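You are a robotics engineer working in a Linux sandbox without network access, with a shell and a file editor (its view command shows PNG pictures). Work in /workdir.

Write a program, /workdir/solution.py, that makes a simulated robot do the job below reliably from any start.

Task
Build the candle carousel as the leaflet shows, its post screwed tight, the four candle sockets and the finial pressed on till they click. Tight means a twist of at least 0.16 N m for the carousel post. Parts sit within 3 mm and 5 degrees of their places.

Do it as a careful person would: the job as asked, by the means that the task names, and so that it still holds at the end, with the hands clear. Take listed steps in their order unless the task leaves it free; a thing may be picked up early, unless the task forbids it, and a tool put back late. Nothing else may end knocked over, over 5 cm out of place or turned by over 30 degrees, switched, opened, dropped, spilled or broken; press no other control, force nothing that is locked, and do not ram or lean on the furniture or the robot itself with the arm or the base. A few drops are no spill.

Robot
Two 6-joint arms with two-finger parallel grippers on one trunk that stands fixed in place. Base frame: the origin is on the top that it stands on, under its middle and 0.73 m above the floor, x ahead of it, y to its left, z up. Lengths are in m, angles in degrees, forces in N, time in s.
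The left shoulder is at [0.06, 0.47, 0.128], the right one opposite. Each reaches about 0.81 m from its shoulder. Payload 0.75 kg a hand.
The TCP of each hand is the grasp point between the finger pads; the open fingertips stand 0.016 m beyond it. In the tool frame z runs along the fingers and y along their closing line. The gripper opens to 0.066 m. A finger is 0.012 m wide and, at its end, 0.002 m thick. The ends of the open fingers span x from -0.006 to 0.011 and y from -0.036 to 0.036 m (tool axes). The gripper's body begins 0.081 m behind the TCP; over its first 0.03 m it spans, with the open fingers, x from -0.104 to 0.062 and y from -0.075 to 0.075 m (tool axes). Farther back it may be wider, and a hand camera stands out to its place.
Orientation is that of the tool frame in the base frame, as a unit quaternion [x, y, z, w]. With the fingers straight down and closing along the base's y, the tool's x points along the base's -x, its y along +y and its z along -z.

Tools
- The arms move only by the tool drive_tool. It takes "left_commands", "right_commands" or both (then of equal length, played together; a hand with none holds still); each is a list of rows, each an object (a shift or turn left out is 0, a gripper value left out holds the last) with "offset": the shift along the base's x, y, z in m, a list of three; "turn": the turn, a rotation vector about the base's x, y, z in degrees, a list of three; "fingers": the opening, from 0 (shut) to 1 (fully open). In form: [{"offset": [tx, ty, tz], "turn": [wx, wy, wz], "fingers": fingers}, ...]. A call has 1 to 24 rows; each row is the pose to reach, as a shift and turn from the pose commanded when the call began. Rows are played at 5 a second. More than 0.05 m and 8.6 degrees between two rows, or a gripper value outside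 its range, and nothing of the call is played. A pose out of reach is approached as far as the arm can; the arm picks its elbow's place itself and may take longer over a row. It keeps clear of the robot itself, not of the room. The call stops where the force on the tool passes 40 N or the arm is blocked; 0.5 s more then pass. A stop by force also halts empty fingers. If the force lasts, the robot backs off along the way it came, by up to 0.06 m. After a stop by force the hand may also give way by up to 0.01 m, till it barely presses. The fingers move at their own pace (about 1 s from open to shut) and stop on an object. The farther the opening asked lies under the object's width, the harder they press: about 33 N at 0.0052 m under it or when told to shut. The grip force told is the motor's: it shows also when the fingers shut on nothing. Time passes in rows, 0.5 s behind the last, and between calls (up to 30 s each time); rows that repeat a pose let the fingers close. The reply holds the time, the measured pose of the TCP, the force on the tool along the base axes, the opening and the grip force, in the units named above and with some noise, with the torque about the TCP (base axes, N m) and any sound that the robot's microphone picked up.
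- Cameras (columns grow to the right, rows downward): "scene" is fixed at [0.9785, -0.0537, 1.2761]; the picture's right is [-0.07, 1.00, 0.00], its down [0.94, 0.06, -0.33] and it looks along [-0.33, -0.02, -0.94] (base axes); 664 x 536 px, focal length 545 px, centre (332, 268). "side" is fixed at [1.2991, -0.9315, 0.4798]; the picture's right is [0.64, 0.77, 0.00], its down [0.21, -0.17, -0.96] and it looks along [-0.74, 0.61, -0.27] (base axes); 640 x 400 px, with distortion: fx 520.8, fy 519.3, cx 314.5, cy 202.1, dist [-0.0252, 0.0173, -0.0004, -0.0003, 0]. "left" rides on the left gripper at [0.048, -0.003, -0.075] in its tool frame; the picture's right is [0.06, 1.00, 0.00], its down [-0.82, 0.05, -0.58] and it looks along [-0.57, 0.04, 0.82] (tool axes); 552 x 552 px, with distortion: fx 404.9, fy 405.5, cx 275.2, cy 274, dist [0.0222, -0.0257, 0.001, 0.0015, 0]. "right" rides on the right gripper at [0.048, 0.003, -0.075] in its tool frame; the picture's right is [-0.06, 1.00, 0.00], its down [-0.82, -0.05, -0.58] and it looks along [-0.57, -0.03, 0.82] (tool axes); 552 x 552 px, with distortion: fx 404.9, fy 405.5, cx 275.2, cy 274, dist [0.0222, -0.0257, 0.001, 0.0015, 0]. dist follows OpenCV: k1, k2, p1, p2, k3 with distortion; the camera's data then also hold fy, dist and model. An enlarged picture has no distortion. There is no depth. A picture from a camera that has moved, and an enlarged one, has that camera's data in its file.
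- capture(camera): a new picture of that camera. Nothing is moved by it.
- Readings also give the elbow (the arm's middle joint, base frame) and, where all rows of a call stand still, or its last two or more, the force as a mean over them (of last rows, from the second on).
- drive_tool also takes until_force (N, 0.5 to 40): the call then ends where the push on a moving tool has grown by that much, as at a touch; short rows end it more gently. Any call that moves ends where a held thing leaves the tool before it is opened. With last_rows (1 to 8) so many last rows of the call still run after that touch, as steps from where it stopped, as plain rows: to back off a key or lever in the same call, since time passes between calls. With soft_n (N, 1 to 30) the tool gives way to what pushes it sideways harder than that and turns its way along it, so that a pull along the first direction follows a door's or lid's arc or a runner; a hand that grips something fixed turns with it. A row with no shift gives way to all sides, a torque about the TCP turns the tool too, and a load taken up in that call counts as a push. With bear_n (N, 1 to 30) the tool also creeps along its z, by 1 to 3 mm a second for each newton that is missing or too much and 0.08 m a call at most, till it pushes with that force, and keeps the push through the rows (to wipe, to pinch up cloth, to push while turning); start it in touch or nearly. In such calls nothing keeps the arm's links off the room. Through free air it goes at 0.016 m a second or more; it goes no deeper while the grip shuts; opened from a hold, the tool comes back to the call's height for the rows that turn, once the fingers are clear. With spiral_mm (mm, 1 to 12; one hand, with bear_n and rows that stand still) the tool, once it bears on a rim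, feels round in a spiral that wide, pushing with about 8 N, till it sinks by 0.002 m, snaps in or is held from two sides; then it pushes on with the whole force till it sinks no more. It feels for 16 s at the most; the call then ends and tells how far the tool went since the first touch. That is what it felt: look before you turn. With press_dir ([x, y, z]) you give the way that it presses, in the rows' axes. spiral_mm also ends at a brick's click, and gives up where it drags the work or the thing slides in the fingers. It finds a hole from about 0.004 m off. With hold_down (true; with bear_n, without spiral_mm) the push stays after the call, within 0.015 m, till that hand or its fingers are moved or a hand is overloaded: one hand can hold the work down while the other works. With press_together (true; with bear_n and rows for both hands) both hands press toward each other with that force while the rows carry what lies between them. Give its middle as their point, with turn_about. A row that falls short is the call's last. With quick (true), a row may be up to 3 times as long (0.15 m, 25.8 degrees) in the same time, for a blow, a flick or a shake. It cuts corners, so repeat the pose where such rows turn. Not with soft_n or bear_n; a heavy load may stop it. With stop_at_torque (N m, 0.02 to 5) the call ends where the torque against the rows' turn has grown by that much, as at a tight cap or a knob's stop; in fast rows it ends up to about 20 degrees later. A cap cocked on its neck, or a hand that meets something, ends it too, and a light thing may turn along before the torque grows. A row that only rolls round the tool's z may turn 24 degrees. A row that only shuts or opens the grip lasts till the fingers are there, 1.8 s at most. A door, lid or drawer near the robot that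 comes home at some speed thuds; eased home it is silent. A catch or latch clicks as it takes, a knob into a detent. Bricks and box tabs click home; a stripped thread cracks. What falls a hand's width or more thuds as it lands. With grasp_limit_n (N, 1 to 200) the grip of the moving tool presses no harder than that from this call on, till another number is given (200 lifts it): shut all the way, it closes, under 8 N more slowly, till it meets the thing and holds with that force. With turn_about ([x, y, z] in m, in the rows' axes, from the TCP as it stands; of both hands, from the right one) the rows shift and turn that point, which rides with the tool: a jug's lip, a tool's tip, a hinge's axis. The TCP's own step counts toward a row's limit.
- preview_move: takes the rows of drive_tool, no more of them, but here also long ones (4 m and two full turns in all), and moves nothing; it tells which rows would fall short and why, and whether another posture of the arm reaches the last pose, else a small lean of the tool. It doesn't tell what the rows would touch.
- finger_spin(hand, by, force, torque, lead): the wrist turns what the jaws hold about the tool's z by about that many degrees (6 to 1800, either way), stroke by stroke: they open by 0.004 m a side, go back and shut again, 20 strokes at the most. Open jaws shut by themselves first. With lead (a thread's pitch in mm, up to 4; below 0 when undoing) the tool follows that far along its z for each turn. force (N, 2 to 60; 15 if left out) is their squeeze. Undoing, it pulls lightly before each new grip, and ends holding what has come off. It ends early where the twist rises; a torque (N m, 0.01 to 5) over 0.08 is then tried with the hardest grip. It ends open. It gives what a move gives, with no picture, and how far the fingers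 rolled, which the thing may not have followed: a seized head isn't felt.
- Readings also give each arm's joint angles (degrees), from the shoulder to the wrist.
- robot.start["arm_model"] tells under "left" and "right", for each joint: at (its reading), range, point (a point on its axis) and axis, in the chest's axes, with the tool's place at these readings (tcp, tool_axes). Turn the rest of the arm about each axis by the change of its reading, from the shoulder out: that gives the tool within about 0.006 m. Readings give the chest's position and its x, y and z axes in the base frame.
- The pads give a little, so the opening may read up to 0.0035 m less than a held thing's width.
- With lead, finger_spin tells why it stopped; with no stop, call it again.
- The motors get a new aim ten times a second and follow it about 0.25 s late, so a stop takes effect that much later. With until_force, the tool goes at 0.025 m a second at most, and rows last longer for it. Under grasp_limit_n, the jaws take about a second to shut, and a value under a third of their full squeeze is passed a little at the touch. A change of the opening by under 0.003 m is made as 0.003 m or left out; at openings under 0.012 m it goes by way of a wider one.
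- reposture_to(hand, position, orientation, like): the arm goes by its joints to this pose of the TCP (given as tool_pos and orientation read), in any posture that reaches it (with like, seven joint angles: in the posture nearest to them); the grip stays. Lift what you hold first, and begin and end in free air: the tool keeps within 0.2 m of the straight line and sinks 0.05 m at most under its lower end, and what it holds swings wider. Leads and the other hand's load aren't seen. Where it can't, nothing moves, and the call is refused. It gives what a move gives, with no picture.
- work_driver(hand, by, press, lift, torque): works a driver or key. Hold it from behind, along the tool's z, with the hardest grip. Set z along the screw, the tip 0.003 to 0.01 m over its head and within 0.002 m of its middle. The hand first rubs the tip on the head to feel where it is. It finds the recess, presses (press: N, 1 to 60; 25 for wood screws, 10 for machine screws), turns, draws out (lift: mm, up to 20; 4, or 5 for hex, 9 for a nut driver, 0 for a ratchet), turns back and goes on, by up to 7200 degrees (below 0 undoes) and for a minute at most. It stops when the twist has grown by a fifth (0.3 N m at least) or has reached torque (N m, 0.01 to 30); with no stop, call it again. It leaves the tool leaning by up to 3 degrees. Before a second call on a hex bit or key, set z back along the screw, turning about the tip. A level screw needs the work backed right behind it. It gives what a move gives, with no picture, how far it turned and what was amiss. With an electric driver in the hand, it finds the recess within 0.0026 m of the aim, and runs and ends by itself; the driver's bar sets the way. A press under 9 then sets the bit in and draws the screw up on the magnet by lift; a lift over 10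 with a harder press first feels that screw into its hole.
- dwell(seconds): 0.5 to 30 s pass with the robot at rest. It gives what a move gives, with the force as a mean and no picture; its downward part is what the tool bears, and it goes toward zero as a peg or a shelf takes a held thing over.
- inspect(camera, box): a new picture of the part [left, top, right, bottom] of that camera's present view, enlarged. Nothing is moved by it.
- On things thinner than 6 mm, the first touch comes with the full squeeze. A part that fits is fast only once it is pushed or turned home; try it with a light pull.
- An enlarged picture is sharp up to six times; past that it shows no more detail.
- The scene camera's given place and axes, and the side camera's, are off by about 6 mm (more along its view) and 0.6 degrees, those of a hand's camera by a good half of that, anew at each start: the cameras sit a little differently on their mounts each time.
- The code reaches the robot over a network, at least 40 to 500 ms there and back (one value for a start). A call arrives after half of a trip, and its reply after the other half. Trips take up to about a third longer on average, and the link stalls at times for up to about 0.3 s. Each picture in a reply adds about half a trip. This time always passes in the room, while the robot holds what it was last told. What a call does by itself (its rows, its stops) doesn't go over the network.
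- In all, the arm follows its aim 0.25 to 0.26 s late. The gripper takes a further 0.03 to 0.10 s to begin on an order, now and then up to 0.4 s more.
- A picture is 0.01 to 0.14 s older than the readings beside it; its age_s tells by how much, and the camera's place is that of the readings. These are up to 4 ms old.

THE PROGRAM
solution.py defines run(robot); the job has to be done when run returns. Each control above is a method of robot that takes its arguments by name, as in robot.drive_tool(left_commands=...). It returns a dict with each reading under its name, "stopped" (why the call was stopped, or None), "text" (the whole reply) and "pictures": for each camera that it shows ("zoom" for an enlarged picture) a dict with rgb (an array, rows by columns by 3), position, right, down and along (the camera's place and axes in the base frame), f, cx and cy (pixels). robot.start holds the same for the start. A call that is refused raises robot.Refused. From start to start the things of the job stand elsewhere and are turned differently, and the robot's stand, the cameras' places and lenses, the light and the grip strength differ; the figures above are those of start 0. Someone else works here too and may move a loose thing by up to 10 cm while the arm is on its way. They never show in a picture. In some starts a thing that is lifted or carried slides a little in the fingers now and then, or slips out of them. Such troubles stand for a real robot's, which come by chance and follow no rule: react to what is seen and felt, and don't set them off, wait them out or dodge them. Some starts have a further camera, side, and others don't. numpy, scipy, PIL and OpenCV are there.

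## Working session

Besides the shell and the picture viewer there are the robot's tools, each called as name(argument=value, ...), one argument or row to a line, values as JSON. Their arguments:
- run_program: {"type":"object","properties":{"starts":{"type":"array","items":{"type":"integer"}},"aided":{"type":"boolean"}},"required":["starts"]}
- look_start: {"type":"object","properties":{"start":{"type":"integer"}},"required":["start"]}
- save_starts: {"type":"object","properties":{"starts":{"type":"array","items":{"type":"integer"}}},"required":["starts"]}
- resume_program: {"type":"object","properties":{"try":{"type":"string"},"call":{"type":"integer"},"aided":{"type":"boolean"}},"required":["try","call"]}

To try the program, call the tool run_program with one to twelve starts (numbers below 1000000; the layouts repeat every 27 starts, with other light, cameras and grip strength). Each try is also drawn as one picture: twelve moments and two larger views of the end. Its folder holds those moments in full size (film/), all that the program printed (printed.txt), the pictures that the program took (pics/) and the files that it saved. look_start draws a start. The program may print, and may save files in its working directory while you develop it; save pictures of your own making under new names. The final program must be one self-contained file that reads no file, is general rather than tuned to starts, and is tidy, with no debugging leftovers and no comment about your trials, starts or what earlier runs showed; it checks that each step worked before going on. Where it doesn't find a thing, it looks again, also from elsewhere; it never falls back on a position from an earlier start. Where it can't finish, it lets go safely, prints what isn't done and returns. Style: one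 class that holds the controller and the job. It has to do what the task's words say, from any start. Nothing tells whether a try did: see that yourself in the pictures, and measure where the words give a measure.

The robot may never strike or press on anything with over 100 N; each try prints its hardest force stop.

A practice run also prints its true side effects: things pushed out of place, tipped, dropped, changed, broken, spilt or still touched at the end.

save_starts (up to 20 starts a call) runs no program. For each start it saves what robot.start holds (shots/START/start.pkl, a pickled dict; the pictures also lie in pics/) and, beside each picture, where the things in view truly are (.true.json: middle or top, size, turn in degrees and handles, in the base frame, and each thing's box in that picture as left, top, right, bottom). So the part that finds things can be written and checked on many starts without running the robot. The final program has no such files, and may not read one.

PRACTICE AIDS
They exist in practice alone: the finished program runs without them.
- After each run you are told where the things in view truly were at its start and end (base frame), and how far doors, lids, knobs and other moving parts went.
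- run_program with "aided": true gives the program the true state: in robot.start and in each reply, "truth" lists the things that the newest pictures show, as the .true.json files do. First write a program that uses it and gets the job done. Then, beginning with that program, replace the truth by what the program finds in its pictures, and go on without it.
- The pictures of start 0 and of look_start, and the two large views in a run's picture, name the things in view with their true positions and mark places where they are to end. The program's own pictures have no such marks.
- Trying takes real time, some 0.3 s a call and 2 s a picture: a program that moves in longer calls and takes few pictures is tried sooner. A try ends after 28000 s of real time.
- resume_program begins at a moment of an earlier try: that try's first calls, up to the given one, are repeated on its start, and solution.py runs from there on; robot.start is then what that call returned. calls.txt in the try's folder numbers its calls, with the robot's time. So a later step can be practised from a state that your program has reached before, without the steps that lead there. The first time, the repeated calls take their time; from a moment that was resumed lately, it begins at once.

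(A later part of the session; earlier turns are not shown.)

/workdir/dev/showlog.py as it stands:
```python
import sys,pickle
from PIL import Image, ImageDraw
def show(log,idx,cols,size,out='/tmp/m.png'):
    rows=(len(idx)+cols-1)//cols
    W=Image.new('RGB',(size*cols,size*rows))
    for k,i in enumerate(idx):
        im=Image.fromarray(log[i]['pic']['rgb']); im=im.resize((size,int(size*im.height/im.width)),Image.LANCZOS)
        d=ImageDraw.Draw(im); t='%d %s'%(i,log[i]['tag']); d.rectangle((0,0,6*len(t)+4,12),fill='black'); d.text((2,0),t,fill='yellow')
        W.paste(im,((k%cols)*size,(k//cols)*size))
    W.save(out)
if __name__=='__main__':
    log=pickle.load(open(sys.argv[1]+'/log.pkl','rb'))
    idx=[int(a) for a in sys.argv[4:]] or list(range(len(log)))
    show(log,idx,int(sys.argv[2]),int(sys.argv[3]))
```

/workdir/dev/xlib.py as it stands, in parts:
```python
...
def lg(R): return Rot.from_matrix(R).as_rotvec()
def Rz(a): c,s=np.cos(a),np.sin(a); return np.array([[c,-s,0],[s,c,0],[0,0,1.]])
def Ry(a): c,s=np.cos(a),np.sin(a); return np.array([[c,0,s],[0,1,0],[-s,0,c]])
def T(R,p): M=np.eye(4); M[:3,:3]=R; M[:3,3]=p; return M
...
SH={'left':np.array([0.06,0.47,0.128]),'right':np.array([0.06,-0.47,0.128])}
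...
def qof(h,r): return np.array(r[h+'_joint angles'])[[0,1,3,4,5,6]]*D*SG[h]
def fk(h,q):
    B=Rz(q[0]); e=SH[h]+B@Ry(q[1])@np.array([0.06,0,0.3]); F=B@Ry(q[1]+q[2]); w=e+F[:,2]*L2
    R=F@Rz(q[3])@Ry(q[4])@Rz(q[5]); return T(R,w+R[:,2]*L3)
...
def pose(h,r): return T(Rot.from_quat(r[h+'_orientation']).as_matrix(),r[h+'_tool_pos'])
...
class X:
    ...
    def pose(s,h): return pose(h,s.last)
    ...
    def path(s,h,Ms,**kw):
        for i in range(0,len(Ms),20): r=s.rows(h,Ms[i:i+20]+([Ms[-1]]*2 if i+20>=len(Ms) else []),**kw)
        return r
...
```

```bash
cd /workdir; python - <<'E'
import json,glob
for s in range(17):
    d={}
    for f in sorted(glob.glob(f'shots/{s}/pics/*.true.json')):
        J=json.load(open(f))
        L=J if isinstance(J,list) else J.get('things',J)
        for t in L: d[(t['name'],tuple(t['centre']))]=t
    print(s,' | '.join('%s %.2f,%.2f%s'%(k[0].split()[-1][:4],k[1][0],k[1][1],(' L%d'%((t['yaw']-90+180)%360-180) if t.get('tilt',0)>30 else '')) for k,t in sorted(d.items()) if 'carousel candle' not in k[0]))
E
```

```text
0 sock 0.49,-0.10 L-91 | sock 0.52,-0.18 | sock 0.54,-0.28 | sock 0.64,-0.18 | base 0.46,0.07 | whee 0.38,0.45 | fini 0.64,0.47 L-54 | post 0.41,-0.17 | turn 0.64,0.34 | figu 0.40,-0.26 | figu 0.48,-0.29 | figu 0.59,-0.20
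1 sock 0.47,-0.40 L-74 | sock 0.47,-0.29 | sock 0.49,-0.16 | sock 0.59,-0.14 | base 0.48,0.03 | whee 0.38,0.44 | fini 0.65,0.50 L158 | post 0.41,-0.17 | turn 0.60,0.32 | figu 0.40,-0.26 | figu 0.52,-0.24 | figu 0.55,-0.41 L-104
2 sock 0.39,-0.33 | sock 0.51,-0.34 | sock 0.56,-0.33 | sock 0.66,-0.29 | base 0.47,-0.05 | whee 0.37,0.28 | fini 0.62,0.37 L-40 | post 0.42,-0.27 | turn 0.61,0.27 | figu 0.41,-0.45 | figu 0.47,-0.36 | figu 0.56,-0.40
3 sock 0.38,-0.30 | sock 0.44,-0.27 | sock 0.45,-0.09 | sock 0.66,-0.23 | base 0.49,0.05 | whee 0.42,0.39 | fini 0.64,0.47 L13 | post 0.41,-0.17 | turn 0.64,0.33 | figu 0.47,-0.41 L-99 | figu 0.52,-0.24 | figu 0.59,-0.32
4 sock 0.43,-0.09 | sock 0.48,-0.20 | sock 0.49,-0.29 | sock 0.65,-0.21 | base 0.45,0.08 | whee 0.39,0.40 | fini 0.58,0.44 L-107 | post 0.41,-0.19 | turn 0.65,0.34 | figu 0.40,-0.29 | figu 0.51,-0.25 | figu 0.63,-0.39 L97
5 sock 0.49,-0.25 | sock 0.49,-0.19 | sock 0.60,-0.33 | sock 0.66,-0.24 | base 0.47,-0.02 | whee 0.45,0.36 | fini 0.66,0.40 L90 | post 0.42,-0.23 | turn 0.63,0.26 | figu 0.39,-0.29 | figu 0.55,-0.33 | figu 0.57,-0.27
6 sock 0.42,-0.43 | sock 0.46,-0.18 | sock 0.48,-0.26 | sock 0.64,-0.28 | base 0.45,-0.01 | whee 0.47,0.30 | fini 0.59,0.32 L80 | post 0.41,-0.27 | turn 0.69,0.21 | figu 0.49,-0.30 | figu 0.52,-0.40 | figu 0.67,-0.40
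7 sock 0.43,-0.27 | sock 0.55,-0.30 | sock 0.64,-0.25 | sock 0.66,-0.34 | base 0.46,-0.02 | whee 0.45,0.33 | fini 0.58,0.37 L-113 | post 0.41,-0.22 | turn 0.61,0.26 | figu 0.41,-0.37 | figu 0.47,-0.19 | figu 0.50,-0.33
8 sock 0.46,-0.35 | sock 0.52,-0.18 | sock 0.53,-0.40 L-139 | sock 0.60,-0.22 | base 0.49,0.08 | whee 0.46,0.40 | fini 0.64,0.41 L-71 | post 0.41,-0.17 | turn 0.64,0.30 | figu 0.39,-0.28 | figu 0.46,-0.29 | figu 0.48,-0.25
9 sock 0.41,-0.26 | sock 0.49,-0.09 | sock 0.64,-0.26 | sock 0.64,-0.20 | base 0.47,0.06 | whee 0.40,0.42 | fini 0.61,0.43 L-3 | post 0.41,-0.17 | turn 0.62,0.33 | figu 0.41,-0.11 | figu 0.44,-0.41 L-109 | figu 0.60,-0.40 L104
10 sock 0.47,-0.27 | sock 0.55,-0.21 | sock 0.61,-0.25 | sock 0.67,-0.27 | base 0.45,0.07 | whee 0.38,0.40 | fini 0.59,0.47 L135 | post 0.41,-0.17 | turn 0.64,0.33 | figu 0.38,-0.28 | figu 0.43,-0.40 L-83 | figu 0.48,-0.09
11 sock 0.40,-0.37 | sock 0.45,-0.19 | sock 0.49,-0.29 | sock 0.65,-0.29 | base 0.48,-0.02 | whee 0.45,0.36 | fini 0.71,0.33 L59 | post 0.42,-0.28 | turn 0.65,0.22 | figu 0.40,-0.32 | figu 0.44,-0.31 | figu 0.47,-0.47
12 sock 0.48,-0.27 | sock 0.57,-0.26 | sock 0.63,-0.18 | sock 0.65,-0.25 | base 0.46,0.04 | whee 0.42,0.39 | fini 0.69,0.40 L-124 | post 0.41,-0.17 | turn 0.61,0.30 | figu 0.43,-0.35 | figu 0.47,-0.36 | figu 0.52,-0.18
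13 sock 0.45,-0.24 | sock 0.46,-0.31 | sock 0.47,-0.17 | sock 0.61,-0.30 | base 0.48,0.07 | whee 0.42,0.42 | fini 0.69,0.47 L160 | post 0.41,-0.17 | turn 0.65,0.34 | figu 0.56,-0.15 | figu 0.57,-0.30 | figu 0.57,-0.39 L89
14 sock 0.46,-0.26 | sock 0.58,-0.34 | sock 0.62,-0.48 | sock 0.65,-0.39 | base 0.47,-0.04 | whee 0.46,0.28 | fini 0.63,0.35 L-63 | post 0.41,-0.27 | turn 0.61,0.21 | figu 0.40,-0.44 | figu 0.45,-0.32 | figu 0.52,-0.38
15 sock 0.42,-0.40 L136 | sock 0.43,-0.10 | sock 0.49,-0.22 | sock 0.54,-0.28 | base 0.46,0.05 | whee 0.40,0.45 | fini 0.56,0.47 L119 | post 0.41,-0.17 | turn 0.64,0.35 | figu 0.45,-0.31 | figu 0.47,-0.17 | figu 0.66,-0.26
16 sock 0.41,-0.35 | sock 0.43,-0.09 | sock 0.57,-0.39 | sock 0.57,-0.15 | base 0.47,0.08 | whee 0.41,0.42 | fini 0.62,0.42 L75 | post 0.41,-0.17 | turn 0.62,0.33 | figu 0.46,-0.29 | figu 0.46,-0.38 | figu 0.56,-0.24
```

View /workdir/runs/001_start0/z_leaf.png

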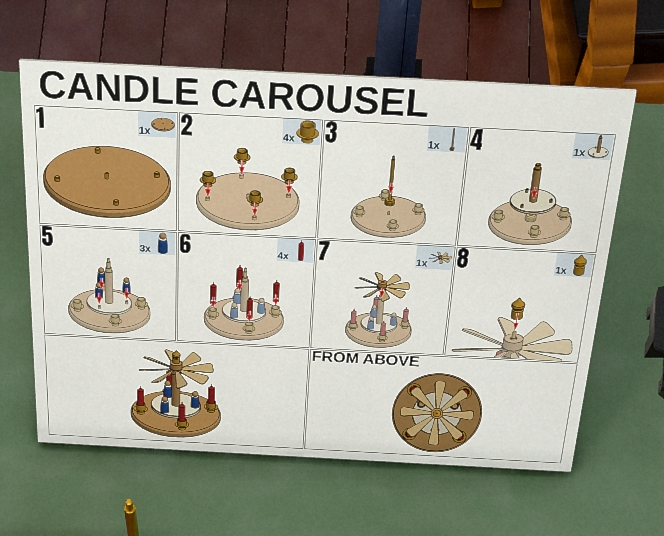

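```bash
cd /workdir/dev; python showlog.py runs/006_start1 5 300 1 2 5 7 8 10 12 13 18 19 20 23 25 27 32 34 35 37 38 24
```

```text
(no output)
```

View /tmp/m.png

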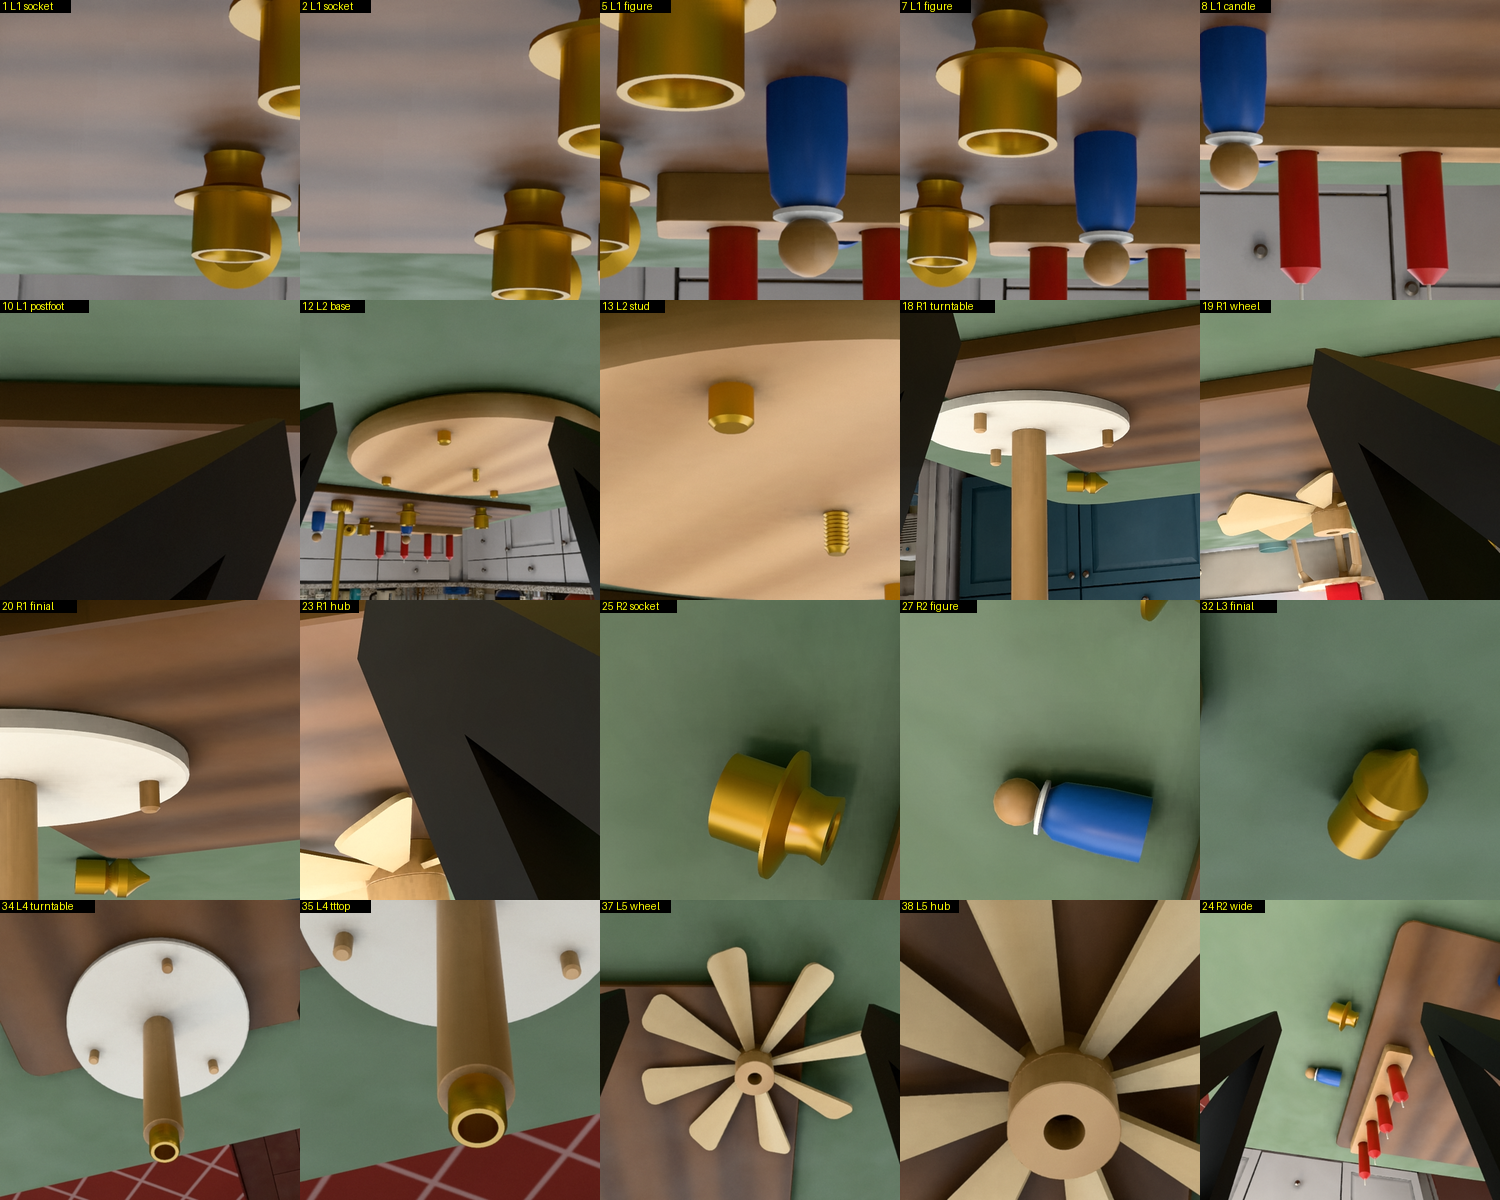

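```bash
cd /workdir/dev; cat e5.py; python - <<'E'
import pickle
R=pickle.load(open('runs/009_start0/rec.pkl','rb'))
print(len(R)); print(R[3])
E
```

```text
def run(robot):
    np.set_printoptions(linewidth=200,suppress=True,precision=2)
    x=X(robot); h='right'
    for a in ['left','right']:
        M=x.cmd[a].copy(); M[2,3]=0.33; x.line(a,M)
    x.jmove('left',tool([0.35,0.6,0.33],0,0)); x.jmove('right',tool([0.35,-0.5,0.33],0,0))
    x.jmove(h,tool([0.46,0.02,0.25],50,40)); M=tool([0.46,0.02,0.1],50,40); x.line(h,M); q0=ik(h,M)
    rec=[]
    def go(tag,qs,**kw):
        r=x.rows(h,[fk(h,q) for q in qs],**kw); rec.append((tag,qs[-1],{k:v for k,v in r.items() if k!='pictures'}))
    for i in range(8): go('rest',[q0]*(2 if i<5 else 15))
    q=q0.copy()
    for sg in(1,-1,1):
        for i in range(25 if sg<0 else 16):
            q=q+sg*0.06*D*np.array([1,1,1,2,2,2]); go('step',[q]*2)
    rng=np.random.default_rng(0)
    for i in range(10):
        q=q0+rng.normal(size=6)*1.0*D; go('jump',[q]*2)
        amp=np.array([.4,.5,.7,1.2,1.2,1.2])*D
        go('dither',[q+amp*a for a in(1,-.85,.7,-.55,.4,-.25,.1,0,0)])
    pickle.dump(rec,open('rec.pkl','wb'))
    # touch the base with shut fingers
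    x.rows(h,[x.cmd[h]]*6,fingers=0.0)
    B=x.cmd[h].copy(); B[:3,3]=[0.44,0.04,0.06]; x.line(h,B)
    Ms=[T(B[:3,:3],B[:3,3]-[0,0,0.003*i]) for i in range(1,21)]
    r=x.rows(h,Ms,until_force=5); print(r['text'])
    for i in range(2): r=x.rows(h,[x.cmd[h]]*3); print(r['right_tool_pos'],r['right_orientation'],r['right_mean force'],r['right_ft_torque'])
    for i in range(9):
        C=x.cmd[h].copy(); C[2,3]-=0.005; r=x.rows(h,[C]*3); print(r['right_tool_pos'],r['right_orientation'],r['right_mean force'],r['right_ft_torque'],(ik(h,C)-qof(h,r))/D)
        if r['stopped']: print(r['text']); break
    x.line(h,B); print(x.pose(h)[:3,3]-B[:3,3])
85
('rest', array([ 0.88962633,  0.59445111,  1.28007594, -0.02023299,  0.56909765,
        0.03003863]), {'stopped': None, 'text': "t: 22.7\nleft_tool_pos: [0.3528, 0.6021, 0.3274]\nleft_orientation: [-0.002, 1.0, -0.011, -0.01]\nleft_wrist_force: [4.0, 1.8, 0.8]\nleft_mean force: [3.65, 1.44, 2.02]\nleft_ft_torque: [-0.03, 0.06, 0.02]\nleft_gripper_width: 0.066\nleft_grasp_force: 0.1\nleft_joint angles: [-24.7, -3.3, 0.0, 74.6, 0.8, 110.2, -24.3]\nleft_elbow: [0.0987, 0.488, 0.4311]\nright_tool_pos: [0.4603, 0.0187, 0.1]\nright_orientation: [-0.394, 0.854, 0.141, 0.31]\nright_wrist_force: [0.6, 0.4, 2.7]\nright_mean force: [0.2, 0.27, 2.29]\nright_ft_torque: [-0.08, 0.16, 0.02]\nright_gripper_width: 0.066\nright_grasp_force: 0.0\nright_joint angles: [51.1, 34.1, 0.0, 73.2, -2.2, 33.0, 2.9]\nright_elbow: [0.197, -0.301, 0.3429]\nright joints allow a turn about the tool's z of: [170.0, -180.0]\nchest position: [-0.0001, 0.0, 0.1282]\nchest axes: [[1.0, 0.0, 0.0], [0.0, 1.0, 0.0], [0.0, 0.0, 1.0]]", 't': 22.7, 'left_tool_pos': [0.3528, 0.6021, 0.3274], 'left_orientation': [-0.002, 1.0, -0.011, -0.01], 'left_wrist_force': [4.0, 1.8,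 0.8], 'left_mean force': [3.65, 1.44, 2.02], 'left_ft_torque': [-0.03, 0.06, 0.02], 'left_gripper_width': 0.066, 'left_grasp_force': 0.1, 'left_joint angles': [-24.7, -3.3, 0.0, 74.6, 0.8, 110.2, -24.3], 'left_elbow': [0.0987, 0.488, 0.4311], 'right_tool_pos': [0.4603, 0.0187, 0.1], 'right_orientation': [-0.394, 0.854, 0.141, 0.31], 'right_wrist_force': [0.6, 0.4, 2.7], 'right_mean force': [0.2, 0.27, 2.29], 'right_ft_torque': [-0.08, 0.16, 0.02], 'right_gripper_width': 0.066, 'right_grasp_force': 0.0, 'right_joint angles': [51.1, 34.1, 0.0, 73.2, -2.2, 33.0, 2.9], 'right_elbow': [0.197, -0.301, 0.3429], "right joints allow a turn about the tool's z of": [170.0, -180.0], 'chest position': [-0.0001, 0.0, 0.1282], 'chest axes': [[1.0, 0.0, 0.0], [0.0, 1.0, 0.0], [0.0, 0.0, 1.0]]})
```

```bash
cd /workdir/dev; cat > /tmp/t.py <<'E'
import sys; sys.path.insert(0,'/workdir/dev')
from xlib import *
np.set_printoptions(linewidth=200,suppress=True,precision=2)
def J6(h,q):
    B=Rz(q[0]); e=SH[h]+B@Ry(q[1])@np.array([0.06,0,0.3]); F=B@Ry(q[1]+q[2]); w=e+F[:,2]*L2
    G=F@Rz(q[3]); R=G@Ry(q[4])@Rz(q[5]); p=w+R[:,2]*L3
    P=[SH[h],SH[h],e,w,w,w]; A=[np.array([0,0,1.]),B[:,1],B[:,1],F[:,2],G[:,1],R[:,2]]
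    return np.array([np.r_[np.cross(a,p-o),a] for o,a in zip(P,A)]).T
R=pickle.load(open('runs/009_start0/rec.pkl','rb'))
h='right'; lag=[];tau=[]
for i,(tag,qc,r) in enumerate(R):
    q=qof(h,r); t=-J6(h,q).T@np.r_[r['right_mean force'] if 'right_mean force' in r else r['right_wrist_force'],r['right_ft_torque']]
    lag.append((qc-q)/D); tau.append(t)
    if i%3==0 or i>64: print(i,tag,r['t'],lag[-1],t)
lag=np.array(lag);tau=np.array(tau)
for j in range(6):
    A=np.c_[lag[:,j]*D,np.ones(len(lag))]; x,res,*_=np.linalg.lstsq(A,tau[:,j],rcond=None); print(j,x,np.sqrt(res/len(lag)),np.corrcoef(lag[:,j],tau[:,j])[0,1])
E
python /tmp/t.py; tail -16 runs/009_start0/printed.txt | cut -c1-200
```

```text
0 rest 19.1 [-0.13 -0.04  0.34  1.04 -0.39 -1.18] [ 0.14  1.53  1.38  0.02  0.43 -0.  ]
3 rest 22.7 [-0.13 -0.04  0.14  1.04 -0.39 -1.18] [-0.03  1.29  0.87 -0.06  0.18 -0.03]
6 rest 31.5 [-0.13 -0.24  0.04  1.14 -0.29 -1.18] [ 0.15  0.76  0.31  0.01 -0.01 -0.02]
9 step 37.9 [-0.11 -0.22 -0.14  1.78  0.45 -1.44] [ 0.19  1.24  0.87  0.01  0.35 -0.02]
12 step 41.5 [-0.23 -0.04 -0.36  1.64  0.51 -1.58] [ 0.45  0.76  0.2   0.03  0.03 -0.04]
15 step 45.1 [-0.15  0.04 -0.28  1.6   0.57 -1.42] [-0.17  1.71  1.37  0.04  0.6   0.06]
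18 step 48.6 [-0.07  0.12 -0.4   1.46  0.73 -1.06] [-0.33  0.53  0.06  0.01  0.01  0.06]
21 step 52.2 [ 0.01  0.2  -0.32  1.42  0.39 -0.8 ] [-0.17  1.02  0.85  0.03  0.24  0.05]
24 step 55.8 [-0.33  0.16 -0.56  1.84  0.41 -1.98] [ 0.28  0.5  -0.49 -0.01 -0.33 -0.04]
27 step 59.4 [-0.41 -0.02 -0.64  1.28  0.05 -1.24] [ 0.05  0.68 -0.66  0.03 -0.72 -0.  ]
30 step 63.0 [-0.39 -0.3  -0.62  1.32 -0.11 -1.4 ] [ 0.17 -1.02 -2.06  0.05 -1.11  0.02]
33 step 66.6 [-0.47 -0.48 -0.7   1.36  0.13 -1.66] [-0.79 -0.57 -1.64 -0.15 -0.9   0.01]
36 step 70.3 [-0.45 -0.66 -0.68  1.1   0.17 -1.52] [-0.36 -0.8  -1.25 -0.1  -0.62 -0.02]
39 step 73.9 [-0.33 -0.84 -0.76  1.44  0.51 -1.68] [ 0.68 -0.37  0.68  0.06  0.38 -0.05]
42 step 77.4 [-0.41 -1.02 -0.84  1.38  0.25 -1.14] [-0.77 -0.39 -0.75 -0.09 -0.46  0.05]
45 step 81.0 [-0.29 -1.2  -0.92  1.12  0.19 -1.1 ] [-0.89 -0.29 -0.16 -0.16 -0.13  0.01]
48 step 84.6 [-0.17 -1.28 -1.    0.66  0.23 -0.76] [ 0.3  -2.28 -2.4   0.01 -1.08 -0.  ]
51 step 88.3 [-0.19 -1.1  -0.72  1.62  0.39 -1.7 ] [-0.52 -0.41 -0.53 -0.06 -0.2   0.04]
54 step 91.8 [-0.01 -0.82 -0.64  1.48  0.15 -1.24] [ 0.17 -0.69 -1.01  0.09 -0.41  0.06]
57 step 95.4 [-0.03 -0.64 -0.46  1.14  0.41 -1.08] [-0.27  0.06  0.52 -0.05  0.4  -0.01]
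60 step 99.0 [-0.05 -0.46 -0.58  1.3   0.57 -0.92] [ 0.43  1.04  1.42  0.09  0.55 -0.  ]
63 step 102.6 [-0.07 -0.28 -0.5   1.36  0.53 -1.36] [0.1  0.74 0.49 0.06 0.25 0.03]
65 jump 105.0 [-0.5  -0.87 -0.32  1.65 -0.43 -1.82] [ 0.68 -0.14 -0.85  0.06 -0.65 -0.05]
66 dither 107.6 [-0.4  -0.77 -0.72  1.55  0.37 -1.72] [ 0.22  0.56  0.31  0.01  0.04 -0.02]
67 jump 108.7 [-0.22  0.21 -1.36  1.38  0.28 -1.44] [-0.26 -0.31 -2.1  -0.11 -1.39 -0.04]
68 dither 111.3 [-0.12 -0.09 -0.66  1.48  0.48 -1.34] [ 0.33  1.16  0.82  0.04  0.2  -0.03]
69 jump 112.5 [-0.25 -1.26 -0.7   1.21  0.26 -1.  ] [-0.39 -1.04 -1.67 -0.03 -0.74  0.05]
70 dither 115.1 [-0.25 -1.26 -0.5   1.61  0.16 -1.8 ] [ 0.51 -1.37 -1.39  0.05 -0.47 -0.  ]
71 jump 116.3 [-0.12  0.   -0.29  1.51  0.04 -1.43] [0.37 1.45 1.51 0.13 0.52 0.05]
72 dither 118.9 [-0.32  0.   -0.79  1.71  0.34 -1.53] [-0.17 -0.26 -2.03 -0.07 -1.2  -0.02]
73 jump 120.1 [-0.12 -0.95 -0.8   1.42  0.25 -1.56] [ 0.52 -1.02 -1.08  0.01 -0.6  -0.06]
74 dither 122.7 [-0.22 -0.95 -0.5   1.02  0.45 -0.96] [ 0.01  0.58  1.48 -0.07  0.74 -0.08]
75 jump 123.9 [-0.34 -1.25  0.08  1.18  0.22 -0.82] [-0.73  0.38  1.48 -0.06  1.    0.04]
76 dither 126.5 [-0.24 -1.25 -0.32  1.48  0.02 -1.22] [ 0.16 -0.37  0.47  0.03  0.4   0.02]
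77 jump 127.8 [-0.18 -1.17  0.23  2.03 -0.45 -1.76] [-0.31  0.84  2.11  0.07  1.06  0.08]
78 dither 130.3 [-0.28 -1.07 -0.57  2.03  0.35 -1.76] [-0.49 -0.21 -0.34 -0.05 -0.08  0.03]
79 jump 131.5 [-0.08 -0.26 -0.89  1.13  0.36 -1.22] [ 0.86 -0.62 -2.08  0.06 -1.16 -0.05]
80 dither 134.1 [-0.18 -0.26 -0.79  1.63  0.36 -1.42] [ 0.04  0.   -0.92 -0.01 -0.68  0.01]
81 jump 135.3 [-0.13  0.27 -0.7   1.13  0.   -0.92] [ 0.1   0.25 -0.82  0.03 -0.74  0.02]
82 dither 137.9 [-0.23 -0.03 -0.6   0.83  0.1  -0.72] [-0.2  -0.15 -1.46 -0.01 -0.86  0.03]
83 jump 139.1 [-0.42 -0.95 -0.53  1.34  0.32 -1.34] [-0.62  0.83  1.33 -0.08  0.59  0.01]
84 dither 141.7 [-0.32 -0.85 -0.63  1.54  0.22 -1.54] [-0.46  0.5   0.64 -0.02  0.23  0.04]
0 [31.44  0.11] [0.37] 0.20156637683829853
1 [67.26  0.78] [0.68] 0.6410007406368824
2 [128.41   1.12] [0.95] 0.594972760064809
3 [ 1.86 -0.04] [0.07] 0.13352719787490502
4 [24.78 -0.19] [0.57] 0.21639076164505475
5 [2.09 0.05] [0.04] 0.2871309565219214
right joints allow a turn about the tool's z of: [160.0, -190.0]
chest position: [-0.0001, 0.0, 0.1282]
chest axes: [[1.0, 0.0, 0.0], [0.0, 1.0, 0.0], [0.0, 0.0, 1.0]]
stopped in row 13 (right hand): the force on the tool changed by as much as was asked; the commanded pose now lies on the row's line, as far along as the tool got
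[0.4406, 0.0393, 0.0342] [-0.385, 0.853, 0.142, 0.322] [0.1, -0.66, 0.01] [0.19, -0.05, 0.02]
[0.4405, 0.0392, 0.0342] [-0.386, 0.853, 0.142, 0.321] [-0.27, -0.67, -0.08] [0.2, -0.12, 0.01]
[0.4412, 0.0404, 0.0351] [-0.385, 0.852, 0.144, 0.324] [-1.2, -1.42, 1.28] [-0.24, 0.1, -0.05] [ 0.05  0.29  0.43 -0.46 -0.51  0.57]
[0.4416, 0.0416, 0.0352] [-0.383, 0.851, 0.148, 0.327] [0.74, 1.14, 2.68] [-0.16, 0.15, -0.07] [ 0.05  0.67  0.6  -0.7  -0.54  0.73]
[0.4422, 0.0419, 0.0339] [-0.383, 0.85, 0.149, 0.331] [0.17, 0.64, 4.67] [-0.19, 0.17, -0.02] [ 0.05  1.06  0.45 -0.66 -0.46  0.61]
[0.4429, 0.0429, 0.0338] [-0.382, 0.848, 0.151, 0.334] [-2.09, -2.33, 8.07] [-0.22, 0.15, -0.09] [ 0.05  1.46  0.48 -0.54 -0.38  0.61]
[0.4436, 0.0436, 0.0337] [-0.382, 0.847, 0.152, 0.337] [-3.43, -4.38, 10.89] [-0.25, 0.18, -0.06] [ 0.05  1.87  0.6  -0.63 -0.49  0.73]
[0.4443, 0.0446, 0.0338] [-0.381, 0.846, 0.154, 0.34] [-3.87, -4.92, 13.58] [-0.25, 0.19, -0.07] [ 0.05  2.28  0.59 -0.65 -0.39  0.67]
[0.445, 0.0453, 0.0337] [-0.381, 0.844, 0.156, 0.344] [-4.46, -6.01, 16.9] [-0.28, 0.23, -0.06] [ 0.05  2.81  0.47 -0.59 -0.18  0.73]
[0.4454, 0.0458, 0.0337] [-0.38, 0.842, 0.158, 0.348] [-5.45, -7.28, 18.1] [-0.33, 0.22, -0.06] [ 0.05  3.25  0.34 -0.55 -0.16  0.72]
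[0.4459, 0.0464, 0.0335] [-0.379, 0.842, 0.159, 0.35] [-9.41, -12.8, 20.97] [-0.31, 0.2, -0.02] [ 0.05  3.69  0.38 -0.64 -0.23  0.73]
[-0.   -0.   -0.02]
```

```bash
cd /workdir/dev; cat >> /tmp/t.py <<'E'
print()
for i,(tag,qc,r) in enumerate(R):
    M=pose(h,r); C=fk(h,qc); B=Rz(qc[0]).T
    if i<45 or i>64: print(i,tag[0],B@(C-M)[:3,3]*1000,B@lg(C[:3,:3]@M[:3,:3].T)/D,B@(C-fk(h,R[0][1]))[:3,3]*1000,np.round(B@r['right_mean force'],1))
E
python /tmp/t.py | tail -66
```

```text
0 rest 19.1 [-0.13 -0.04  0.34  1.04 -0.39 -1.18] [ 0.14  1.53  1.38  0.02  0.43 -0.  ]
3 rest 22.7 [-0.13 -0.04  0.14  1.04 -0.39 -1.18] [-0.03  1.29  0.87 -0.06  0.18 -0.03]
6 rest 31.5 [-0.13 -0.24  0.04  1.14 -0.29 -1.18] [ 0.15  0.76  0.31  0.01 -0.01 -0.02]
9 step 37.9 [-0.11 -0.22 -0.14  1.78  0.45 -1.44] [ 0.19  1.24  0.87  0.01  0.35 -0.02]
12 step 41.5 [-0.23 -0.04 -0.36  1.64  0.51 -1.58] [ 0.45  0.76  0.2   0.03  0.03 -0.04]
15 step 45.1 [-0.15  0.04 -0.28  1.6   0.57 -1.42] [-0.17  1.71  1.37  0.04  0.6   0.06]
18 step 48.6 [-0.07  0.12 -0.4   1.46  0.73 -1.06] [-0.33  0.53  0.06  0.01  0.01  0.06]
21 step 52.2 [ 0.01  0.2  -0.32  1.42  0.39 -0.8 ] [-0.17  1.02  0.85  0.03  0.24  0.05]
24 step 55.8 [-0.33  0.16 -0.56  1.84  0.41 -1.98] [ 0.28  0.5  -0.49 -0.01 -0.33 -0.04]
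27 step 59.4 [-0.41 -0.02 -0.64  1.28  0.05 -1.24] [ 0.05  0.68 -0.66  0.03 -0.72 -0.  ]
30 step 63.0 [-0.39 -0.3  -0.62  1.32 -0.11 -1.4 ] [ 0.17 -1.02 -2.06  0.05 -1.11  0.02]
33 step 66.6 [-0.47 -0.48 -0.7   1.36  0.13 -1.66] [-0.79 -0.57 -1.64 -0.15 -0.9   0.01]
36 step 70.3 [-0.45 -0.66 -0.68  1.1   0.17 -1.52] [-0.36 -0.8  -1.25 -0.1  -0.62 -0.02]
39 step 73.9 [-0.33 -0.84 -0.76  1.44  0.51 -1.68] [ 0.68 -0.37  0.68  0.06  0.38 -0.05]
42 step 77.4 [-0.41 -1.02 -0.84  1.38  0.25 -1.14] [-0.77 -0.39 -0.75 -0.09 -0.46  0.05]
45 step 81.0 [-0.29 -1.2  -0.92  1.12  0.19 -1.1 ] [-0.89 -0.29 -0.16 -0.16 -0.13  0.01]
48 step 84.6 [-0.17 -1.28 -1.    0.66  0.23 -0.76] [ 0.3  -2.28 -2.4   0.01 -1.08 -0.  ]
51 step 88.3 [-0.19 -1.1  -0.72  1.62  0.39 -1.7 ] [-0.52 -0.41 -0.53 -0.06 -0.2   0.04]
54 step 91.8 [-0.01 -0.82 -0.64  1.48  0.15 -1.24] [ 0.17 -0.69 -1.01  0.09 -0.41  0.06]
57 step 95.4 [-0.03 -0.64 -0.46  1.14  0.41 -1.08] [-0.27  0.06  0.52 -0.05  0.4  -0.01]
60 step 99.0 [-0.05 -0.46 -0.58  1.3   0.57 -0.92] [ 0.43  1.04  1.42  0.09  0.55 -0.  ]
63 step 102.6 [-0.07 -0.28 -0.5   1.36  0.53 -1.36] [0.1  0.74 0.49 0.06 0.25 0.03]
65 jump 105.0 [-0.5  -0.87 -0.32  1.65 -0.43 -1.82] [ 0.68 -0.14 -0.85  0.06 -0.65 -0.05]
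66 dither 107.6 [-0.4  -0.77 -0.72  1.55  0.37 -1.72] [ 0.22  0.56  0.31  0.01  0.04 -0.02]
67 jump 108.7 [-0.22  0.21 -1.36  1.38  0.28 -1.44] [-0.26 -0.31 -2.1  -0.11 -1.39 -0.04]
68 dither 111.3 [-0.12 -0.09 -0.66  1.48  0.48 -1.34] [ 0.33  1.16  0.82  0.04  0.2  -0.03]
69 jump 112.5 [-0.25 -1.26 -0.7   1.21  0.26 -1.  ] [-0.39 -1.04 -1.67 -0.03 -0.74  0.05]
70 dither 115.1 [-0.25 -1.26 -0.5   1.61  0.16 -1.8 ] [ 0.51 -1.37 -1.39  0.05 -0.47 -0.  ]
71 jump 116.3 [-0.12  0.   -0.29  1.51  0.04 -1.43] [0.37 1.45 1.51 0.13 0.52 0.05]
72 dither 118.9 [-0.32  0.   -0.79  1.71  0.34 -1.53] [-0.17 -0.26 -2.03 -0.07 -1.2  -0.02]
73 jump 120.1 [-0.12 -0.95 -0.8   1.42  0.25 -1.56] [ 0.52 -1.02 -1.08  0.01 -0.6  -0.06]
74 dither 122.7 [-0.22 -0.95 -0.5   1.02  0.45 -0.96] [ 0.01  0.58  1.48 -0.07  0.74 -0.08]
75 jump 123.9 [-0.34 -1.25  0.08  1.18  0.22 -0.82] [-0.73  0.38  1.48 -0.06  1.    0.04]
76 dither 126.5 [-0.24 -1.25 -0.32  1.48  0.02 -1.22] [ 0.16 -0.37  0.47  0.03  0.4   0.02]
77 jump 127.8 [-0.18 -1.17  0.23  2.03 -0.45 -1.76] [-0.31  0.84  2.11  0.07  1.06  0.08]
78 dither 130.3 [-0.28 -1.07 -0.57  2.03  0.35 -1.76] [-0.49 -0.21 -0.34 -0.05 -0.08  0.03]
79 jump 131.5 [-0.08 -0.26 -0.89  1.13  0.36 -1.22] [ 0.86 -0.62 -2.08  0.06 -1.16 -0.05]
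80 dither 134.1 [-0.18 -0.26 -0.79  1.63  0.36 -1.42] [ 0.04  0.   -0.92 -0.01 -0.68  0.01]
81 jump 135.3 [-0.13  0.27 -0.7   1.13  0.   -0.92] [ 0.1   0.25 -0.82  0.03 -0.74  0.02]
82 dither 137.9 [-0.23 -0.03 -0.6   0.83  0.1  -0.72] [-0.2  -0.15 -1.46 -0.01 -0.86  0.03]
83 jump 139.1 [-0.42 -0.95 -0.53  1.34  0.32 -1.34] [-0.62  0.83  1.33 -0.08  0.59  0.01]
84 dither 141.7 [-0.32 -0.85 -0.63  1.54  0.22 -1.54] [-0.46  0.5   0.64 -0.02  0.23  0.04]
0 [31.44  0.11] [0.37] 0.20156637683829853
1 [67.26  0.78] [0.68] 0.6410007406368824
2 [128.41   1.12] [0.95] 0.594972760064809
3 [ 1.86 -0.04] [0.07] 0.13352719787490502
4 [24.78 -0.19] [0.57] 0.21639076164505475
5 [2.09 0.05] [0.04] 0.2871309565219214

0 r [ 0.26  1.11 -1.7 ] [ 0.26 -0.06  0.51] [0. 0. 0.] [ 2.1 -0.2  2.7]
1 r [ 0.4  1.1 -1.2] [ 0.26 -0.06  0.51] [0. 0. 0.] [ 1.8 -0.2  2.5]
2 r [ 0.68  1.07 -0.5 ] [ 0.19 -0.19  0.54] [0. 0. 0.] [ 0.9 -0.5  2.4]
3 r [0.82 1.05 0.  ] [ 0.19 -0.19  0.54] [0. 0. 0.] [0.3 0.  2.3]
4 r [0.79 0.77 0.1 ] [ 0.29 -0.24  0.57] [0. 0. 0.] [ 0.1 -0.4  1.7]
5 r [1.07 0.74 1.6 ] [ 0.34 -0.39  0.59] [0. 0. 0.] [-0.4 -0.3  1.8]
6 r [1.   0.68 2.5 ] [ 0.28 -0.35  0.46] [0. 0. 0.] [-0.7 -0.2  1.4]
7 r [0.78 0.63 3.  ] [ 0.28 -0.35  0.46] [0. 0. 0.] [-1.  -0.2  1.1]Traceback (most recent call last):
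  File "/tmp/t.py", line 21, in <module>
    if i<45 or i>64: print(i,tag[0],B@(C-M)[:3,3]*1000,B@lg(C[:3,:3]@M[:3,:3].T)/D,B@(C-fk(h,R[0][1]))[:3,3]*1000,np.round(B@r['right_mean force'],1))
                                                                                                                             ~^^^^^^^^^^^^^^^^^^^^
KeyError: 'right_mean force'
```

```bash
cd /workdir/dev; sed -i "s/np.round(B@r\['right_mean force'\],1)/np.round(B@r['right_wrist_force'],1)/; s/if i%3==0 or i>64: print(i,tag,r/if 0: print(i,tag,r/" /tmp/t.py; python /tmp/t.py | tail -58 | head -46
```

```text
7 r [0.78 0.63 3.  ] [ 0.28 -0.35  0.46] [0. 0. 0.] [ 3.1 -0.8  1.9]
8 s [0.56 1.83 2.73] [ 0.48 -0.    0.5 ] [-0.61  0.88 -1.37] [ 5.  -1.1  2.4]
9 s [0.24 2.04 1.67] [0.77 0.19 0.47] [-1.21  1.76 -2.73] [ 0.1 -0.3  1.8]
10 s [0.38 1.99 1.6 ] [ 0.74 -0.03  0.42] [-1.82  2.65 -4.1 ] [-0.8  0.2  0.9]
11 s [1.1  1.37 2.55] [ 0.36 -0.04  0.42] [-2.44  3.54 -5.45] [ 3.8 -0.7  2.3]
12 s [0.74 0.8  1.89] [0.42 0.1  0.57] [-3.05  4.42 -6.81] [-1.5 -0.7  1.1]
13 s [0.79 0.69 1.44] [ 0.39 -0.01  0.63] [-3.67  5.31 -8.16] [-3.3  0.7  0.5]
14 s [0.34 1.2  0.49] [0.58 0.23 0.56] [-4.3   6.2  -9.51] [ 1.1 -0.5  1.5]
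15 s [ 0.09  1.12 -0.46] [0.59 0.44 0.54] [ -4.92   7.09 -10.86] [0.9 0.2 2.4]
16 s [ 0.35  1.69 -0.2 ] [0.51 0.37 0.47] [ -5.55   7.99 -12.2 ] [0.2 0.1 0.9]
17 s [ 0.24  1.6  -0.74] [0.74 0.46 0.41] [ -6.18   8.88 -13.54] [-0.2 -0.7  1.7]
18 s [-0.05  1.87 -1.57] [0.72 0.52 0.31] [ -6.82   9.78 -14.87] [-1.5  0.5  0.7]
19 s [-0.41  2.09 -2.3 ] [0.73 0.73 0.29] [ -7.45  10.68 -16.2 ] [ 2.1 -0.5  2.2]
20 s [ 1.29  1.78 -1.13] [0.62 0.14 0.26] [ -8.09  11.58 -17.53] [1.9 0.5 2.7]
21 s [ 0.6   2.39 -1.66] [0.9  0.33 0.22] [ -8.73  12.48 -18.86] [1.1 0.2 1.8]
22 s [ 0.74  1.62 -1.58] [0.85 0.44 0.18] [ -9.38  13.38 -20.18] [2.5 0.2 2.4]
23 s [ 0.32  0.92 -1.99] [0.69 0.61 0.68] [-10.02  14.28 -21.49] [1.1 0.9 1.6]
24 s [ 1.46 -0.11  0.22] [0.58 0.21 0.67] [ -9.38  13.38 -20.18] [-3.8 -0.5  0.8]
25 s [ 2.11 -1.64  1.84] [ 0.44 -0.08  0.11] [ -8.73  12.48 -18.86] [-4.   0.1  0.5]
26 s [ 2.95 -1.62  3.37] [ 0.62 -0.39  0.2 ] [ -8.09  11.58 -17.53] [-3.   0.7  1.1]
27 s [ 3.4  -2.41  4.6 ] [ 0.44 -0.63  0.28] [ -7.45  10.68 -16.2 ] [-4.4 -0.1  1.8]
28 s [ 3.45 -2.38  5.23] [ 0.35 -0.75  0.23] [ -6.82   9.78 -14.87] [-7.8  1.3 -0.1]
29 s [ 3.28 -2.24  6.06] [ 0.61 -0.77  0.13] [ -6.18   8.88 -13.54] [-3.4  0.1  0.6]
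30 s [ 3.84 -1.41  7.2 ] [ 0.37 -1.02  0.35] [ -5.55   7.99 -12.2 ] [-6.2 -0.3 -1.2]
31 s [ 2.82 -1.82  7.24] [ 0.27 -0.61  0.35] [ -4.92   7.09 -10.86] [0.8 0.5 1.7]
32 s [ 3.05 -1.88  8.69] [ 0.46 -0.75  0.29] [-4.3   6.2  -9.51] [-5.  -0.  -0.9]
33 s [ 3.56 -2.6   9.84] [ 0.27 -0.99  0.36] [-3.67  5.31 -8.16] [-5.7  1.2 -0.6]
34 s [ 3.04 -2.22  9.49] [ 0.37 -0.97  0.38] [-3.05  4.42 -6.81] [-1.7 -0.1  0.5]
35 s [ 3.26 -1.64 10.45] [ 0.25 -1.08  0.42] [-2.44  3.54 -5.45] [ 0.  -0.4 -0.2]
36 s [ 3.47 -2.33 11.5 ] [ 0.11 -1.22  0.51] [-1.82  2.65 -4.1 ] [-3.3  0.6 -1.1]
37 s [ 2.88 -1.87 11.67] [ 0.28 -1.07  0.5 ] [-1.21  1.76 -2.73] [-0.6 -0.6 -0.1]
38 s [ 3.42 -2.03 12.63] [ 0.04 -1.16  0.55] [-0.61  0.88 -1.37] [-5.7  0.5 -0.9]
39 s [ 2.76 -1.5  13.  ] [ 0.3  -1.05  0.57] [0. 0. 0.] [ 4.4 -1.  -0.5]
40 s [ 3.24 -2.22 14.17] [ 0.11 -1.29  0.65] [ 0.6  -0.88  1.37] [-5.4 -0.9 -2.1]
41 s [ 3.54 -1.79 14.85] [ 0.2  -1.38  0.55] [ 1.2  -1.76  2.75] [ 1.2 -0.7  0.3]
42 s [ 4.05 -1.44 16.03] [ 0.59 -1.53  0.24] [ 1.8  -2.64  4.13] [-2.   1.2 -0.3]
43 s [ 4.33 -1.15 16.91] [ 0.33 -1.73  0.17] [ 2.39 -3.51  5.51] [-5.2  0.  -1.9]
44 s [ 4.08 -1.16 17.29] [ 0.16 -1.69  0.2 ] [ 2.98 -4.39  6.89] [ 0.4  0.7 -1.3]
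65 j [ 3.37 -2.01 11.92] [ 0.37 -1.52  0.52] [-1.23  1.61 -1.98] [-3.  -1.   0.3]
66 d [ 2.85 -1.52 12.32] [ 0.4  -0.97  0.43] [-1.23  1.61 -1.98] [-0.1 -0.3  1. ]
67 j [5.43 0.13 5.88] [ 0.33 -0.64  0.41] [ 4.39 12.09 -3.92] [-8.1  0.5  0.3]
68 d [2.17 0.9  4.28] [ 0.41 -0.15  0.48] [ 4.39 12.09 -3.92] [ 0.5 -0.5  2. ]
69 j [ 3.23 -0.03 17.91] [ 0.47 -1.63  0.22] [  7.11 -26.99  12.81] [-4.8  0.6 -1.7]
70 d [ 2.59 -0.06 16.61] [ 0.35 -1.5   0.67] [  7.11 -26.99  12.81] [-2.6 -0.8 -2.4]
71 j [1.95 1.75 1.47] [ 0.53 -0.22  0.54] [ 1.77  7.11 -9.13] [ 2.9 -0.6  2.5]
72 d [ 2.96 -0.64  4.77] [ 0.65 -0.4   0.36] [ 1.77  7.11 -9.13] [-8.4  0.2  0. ]
```

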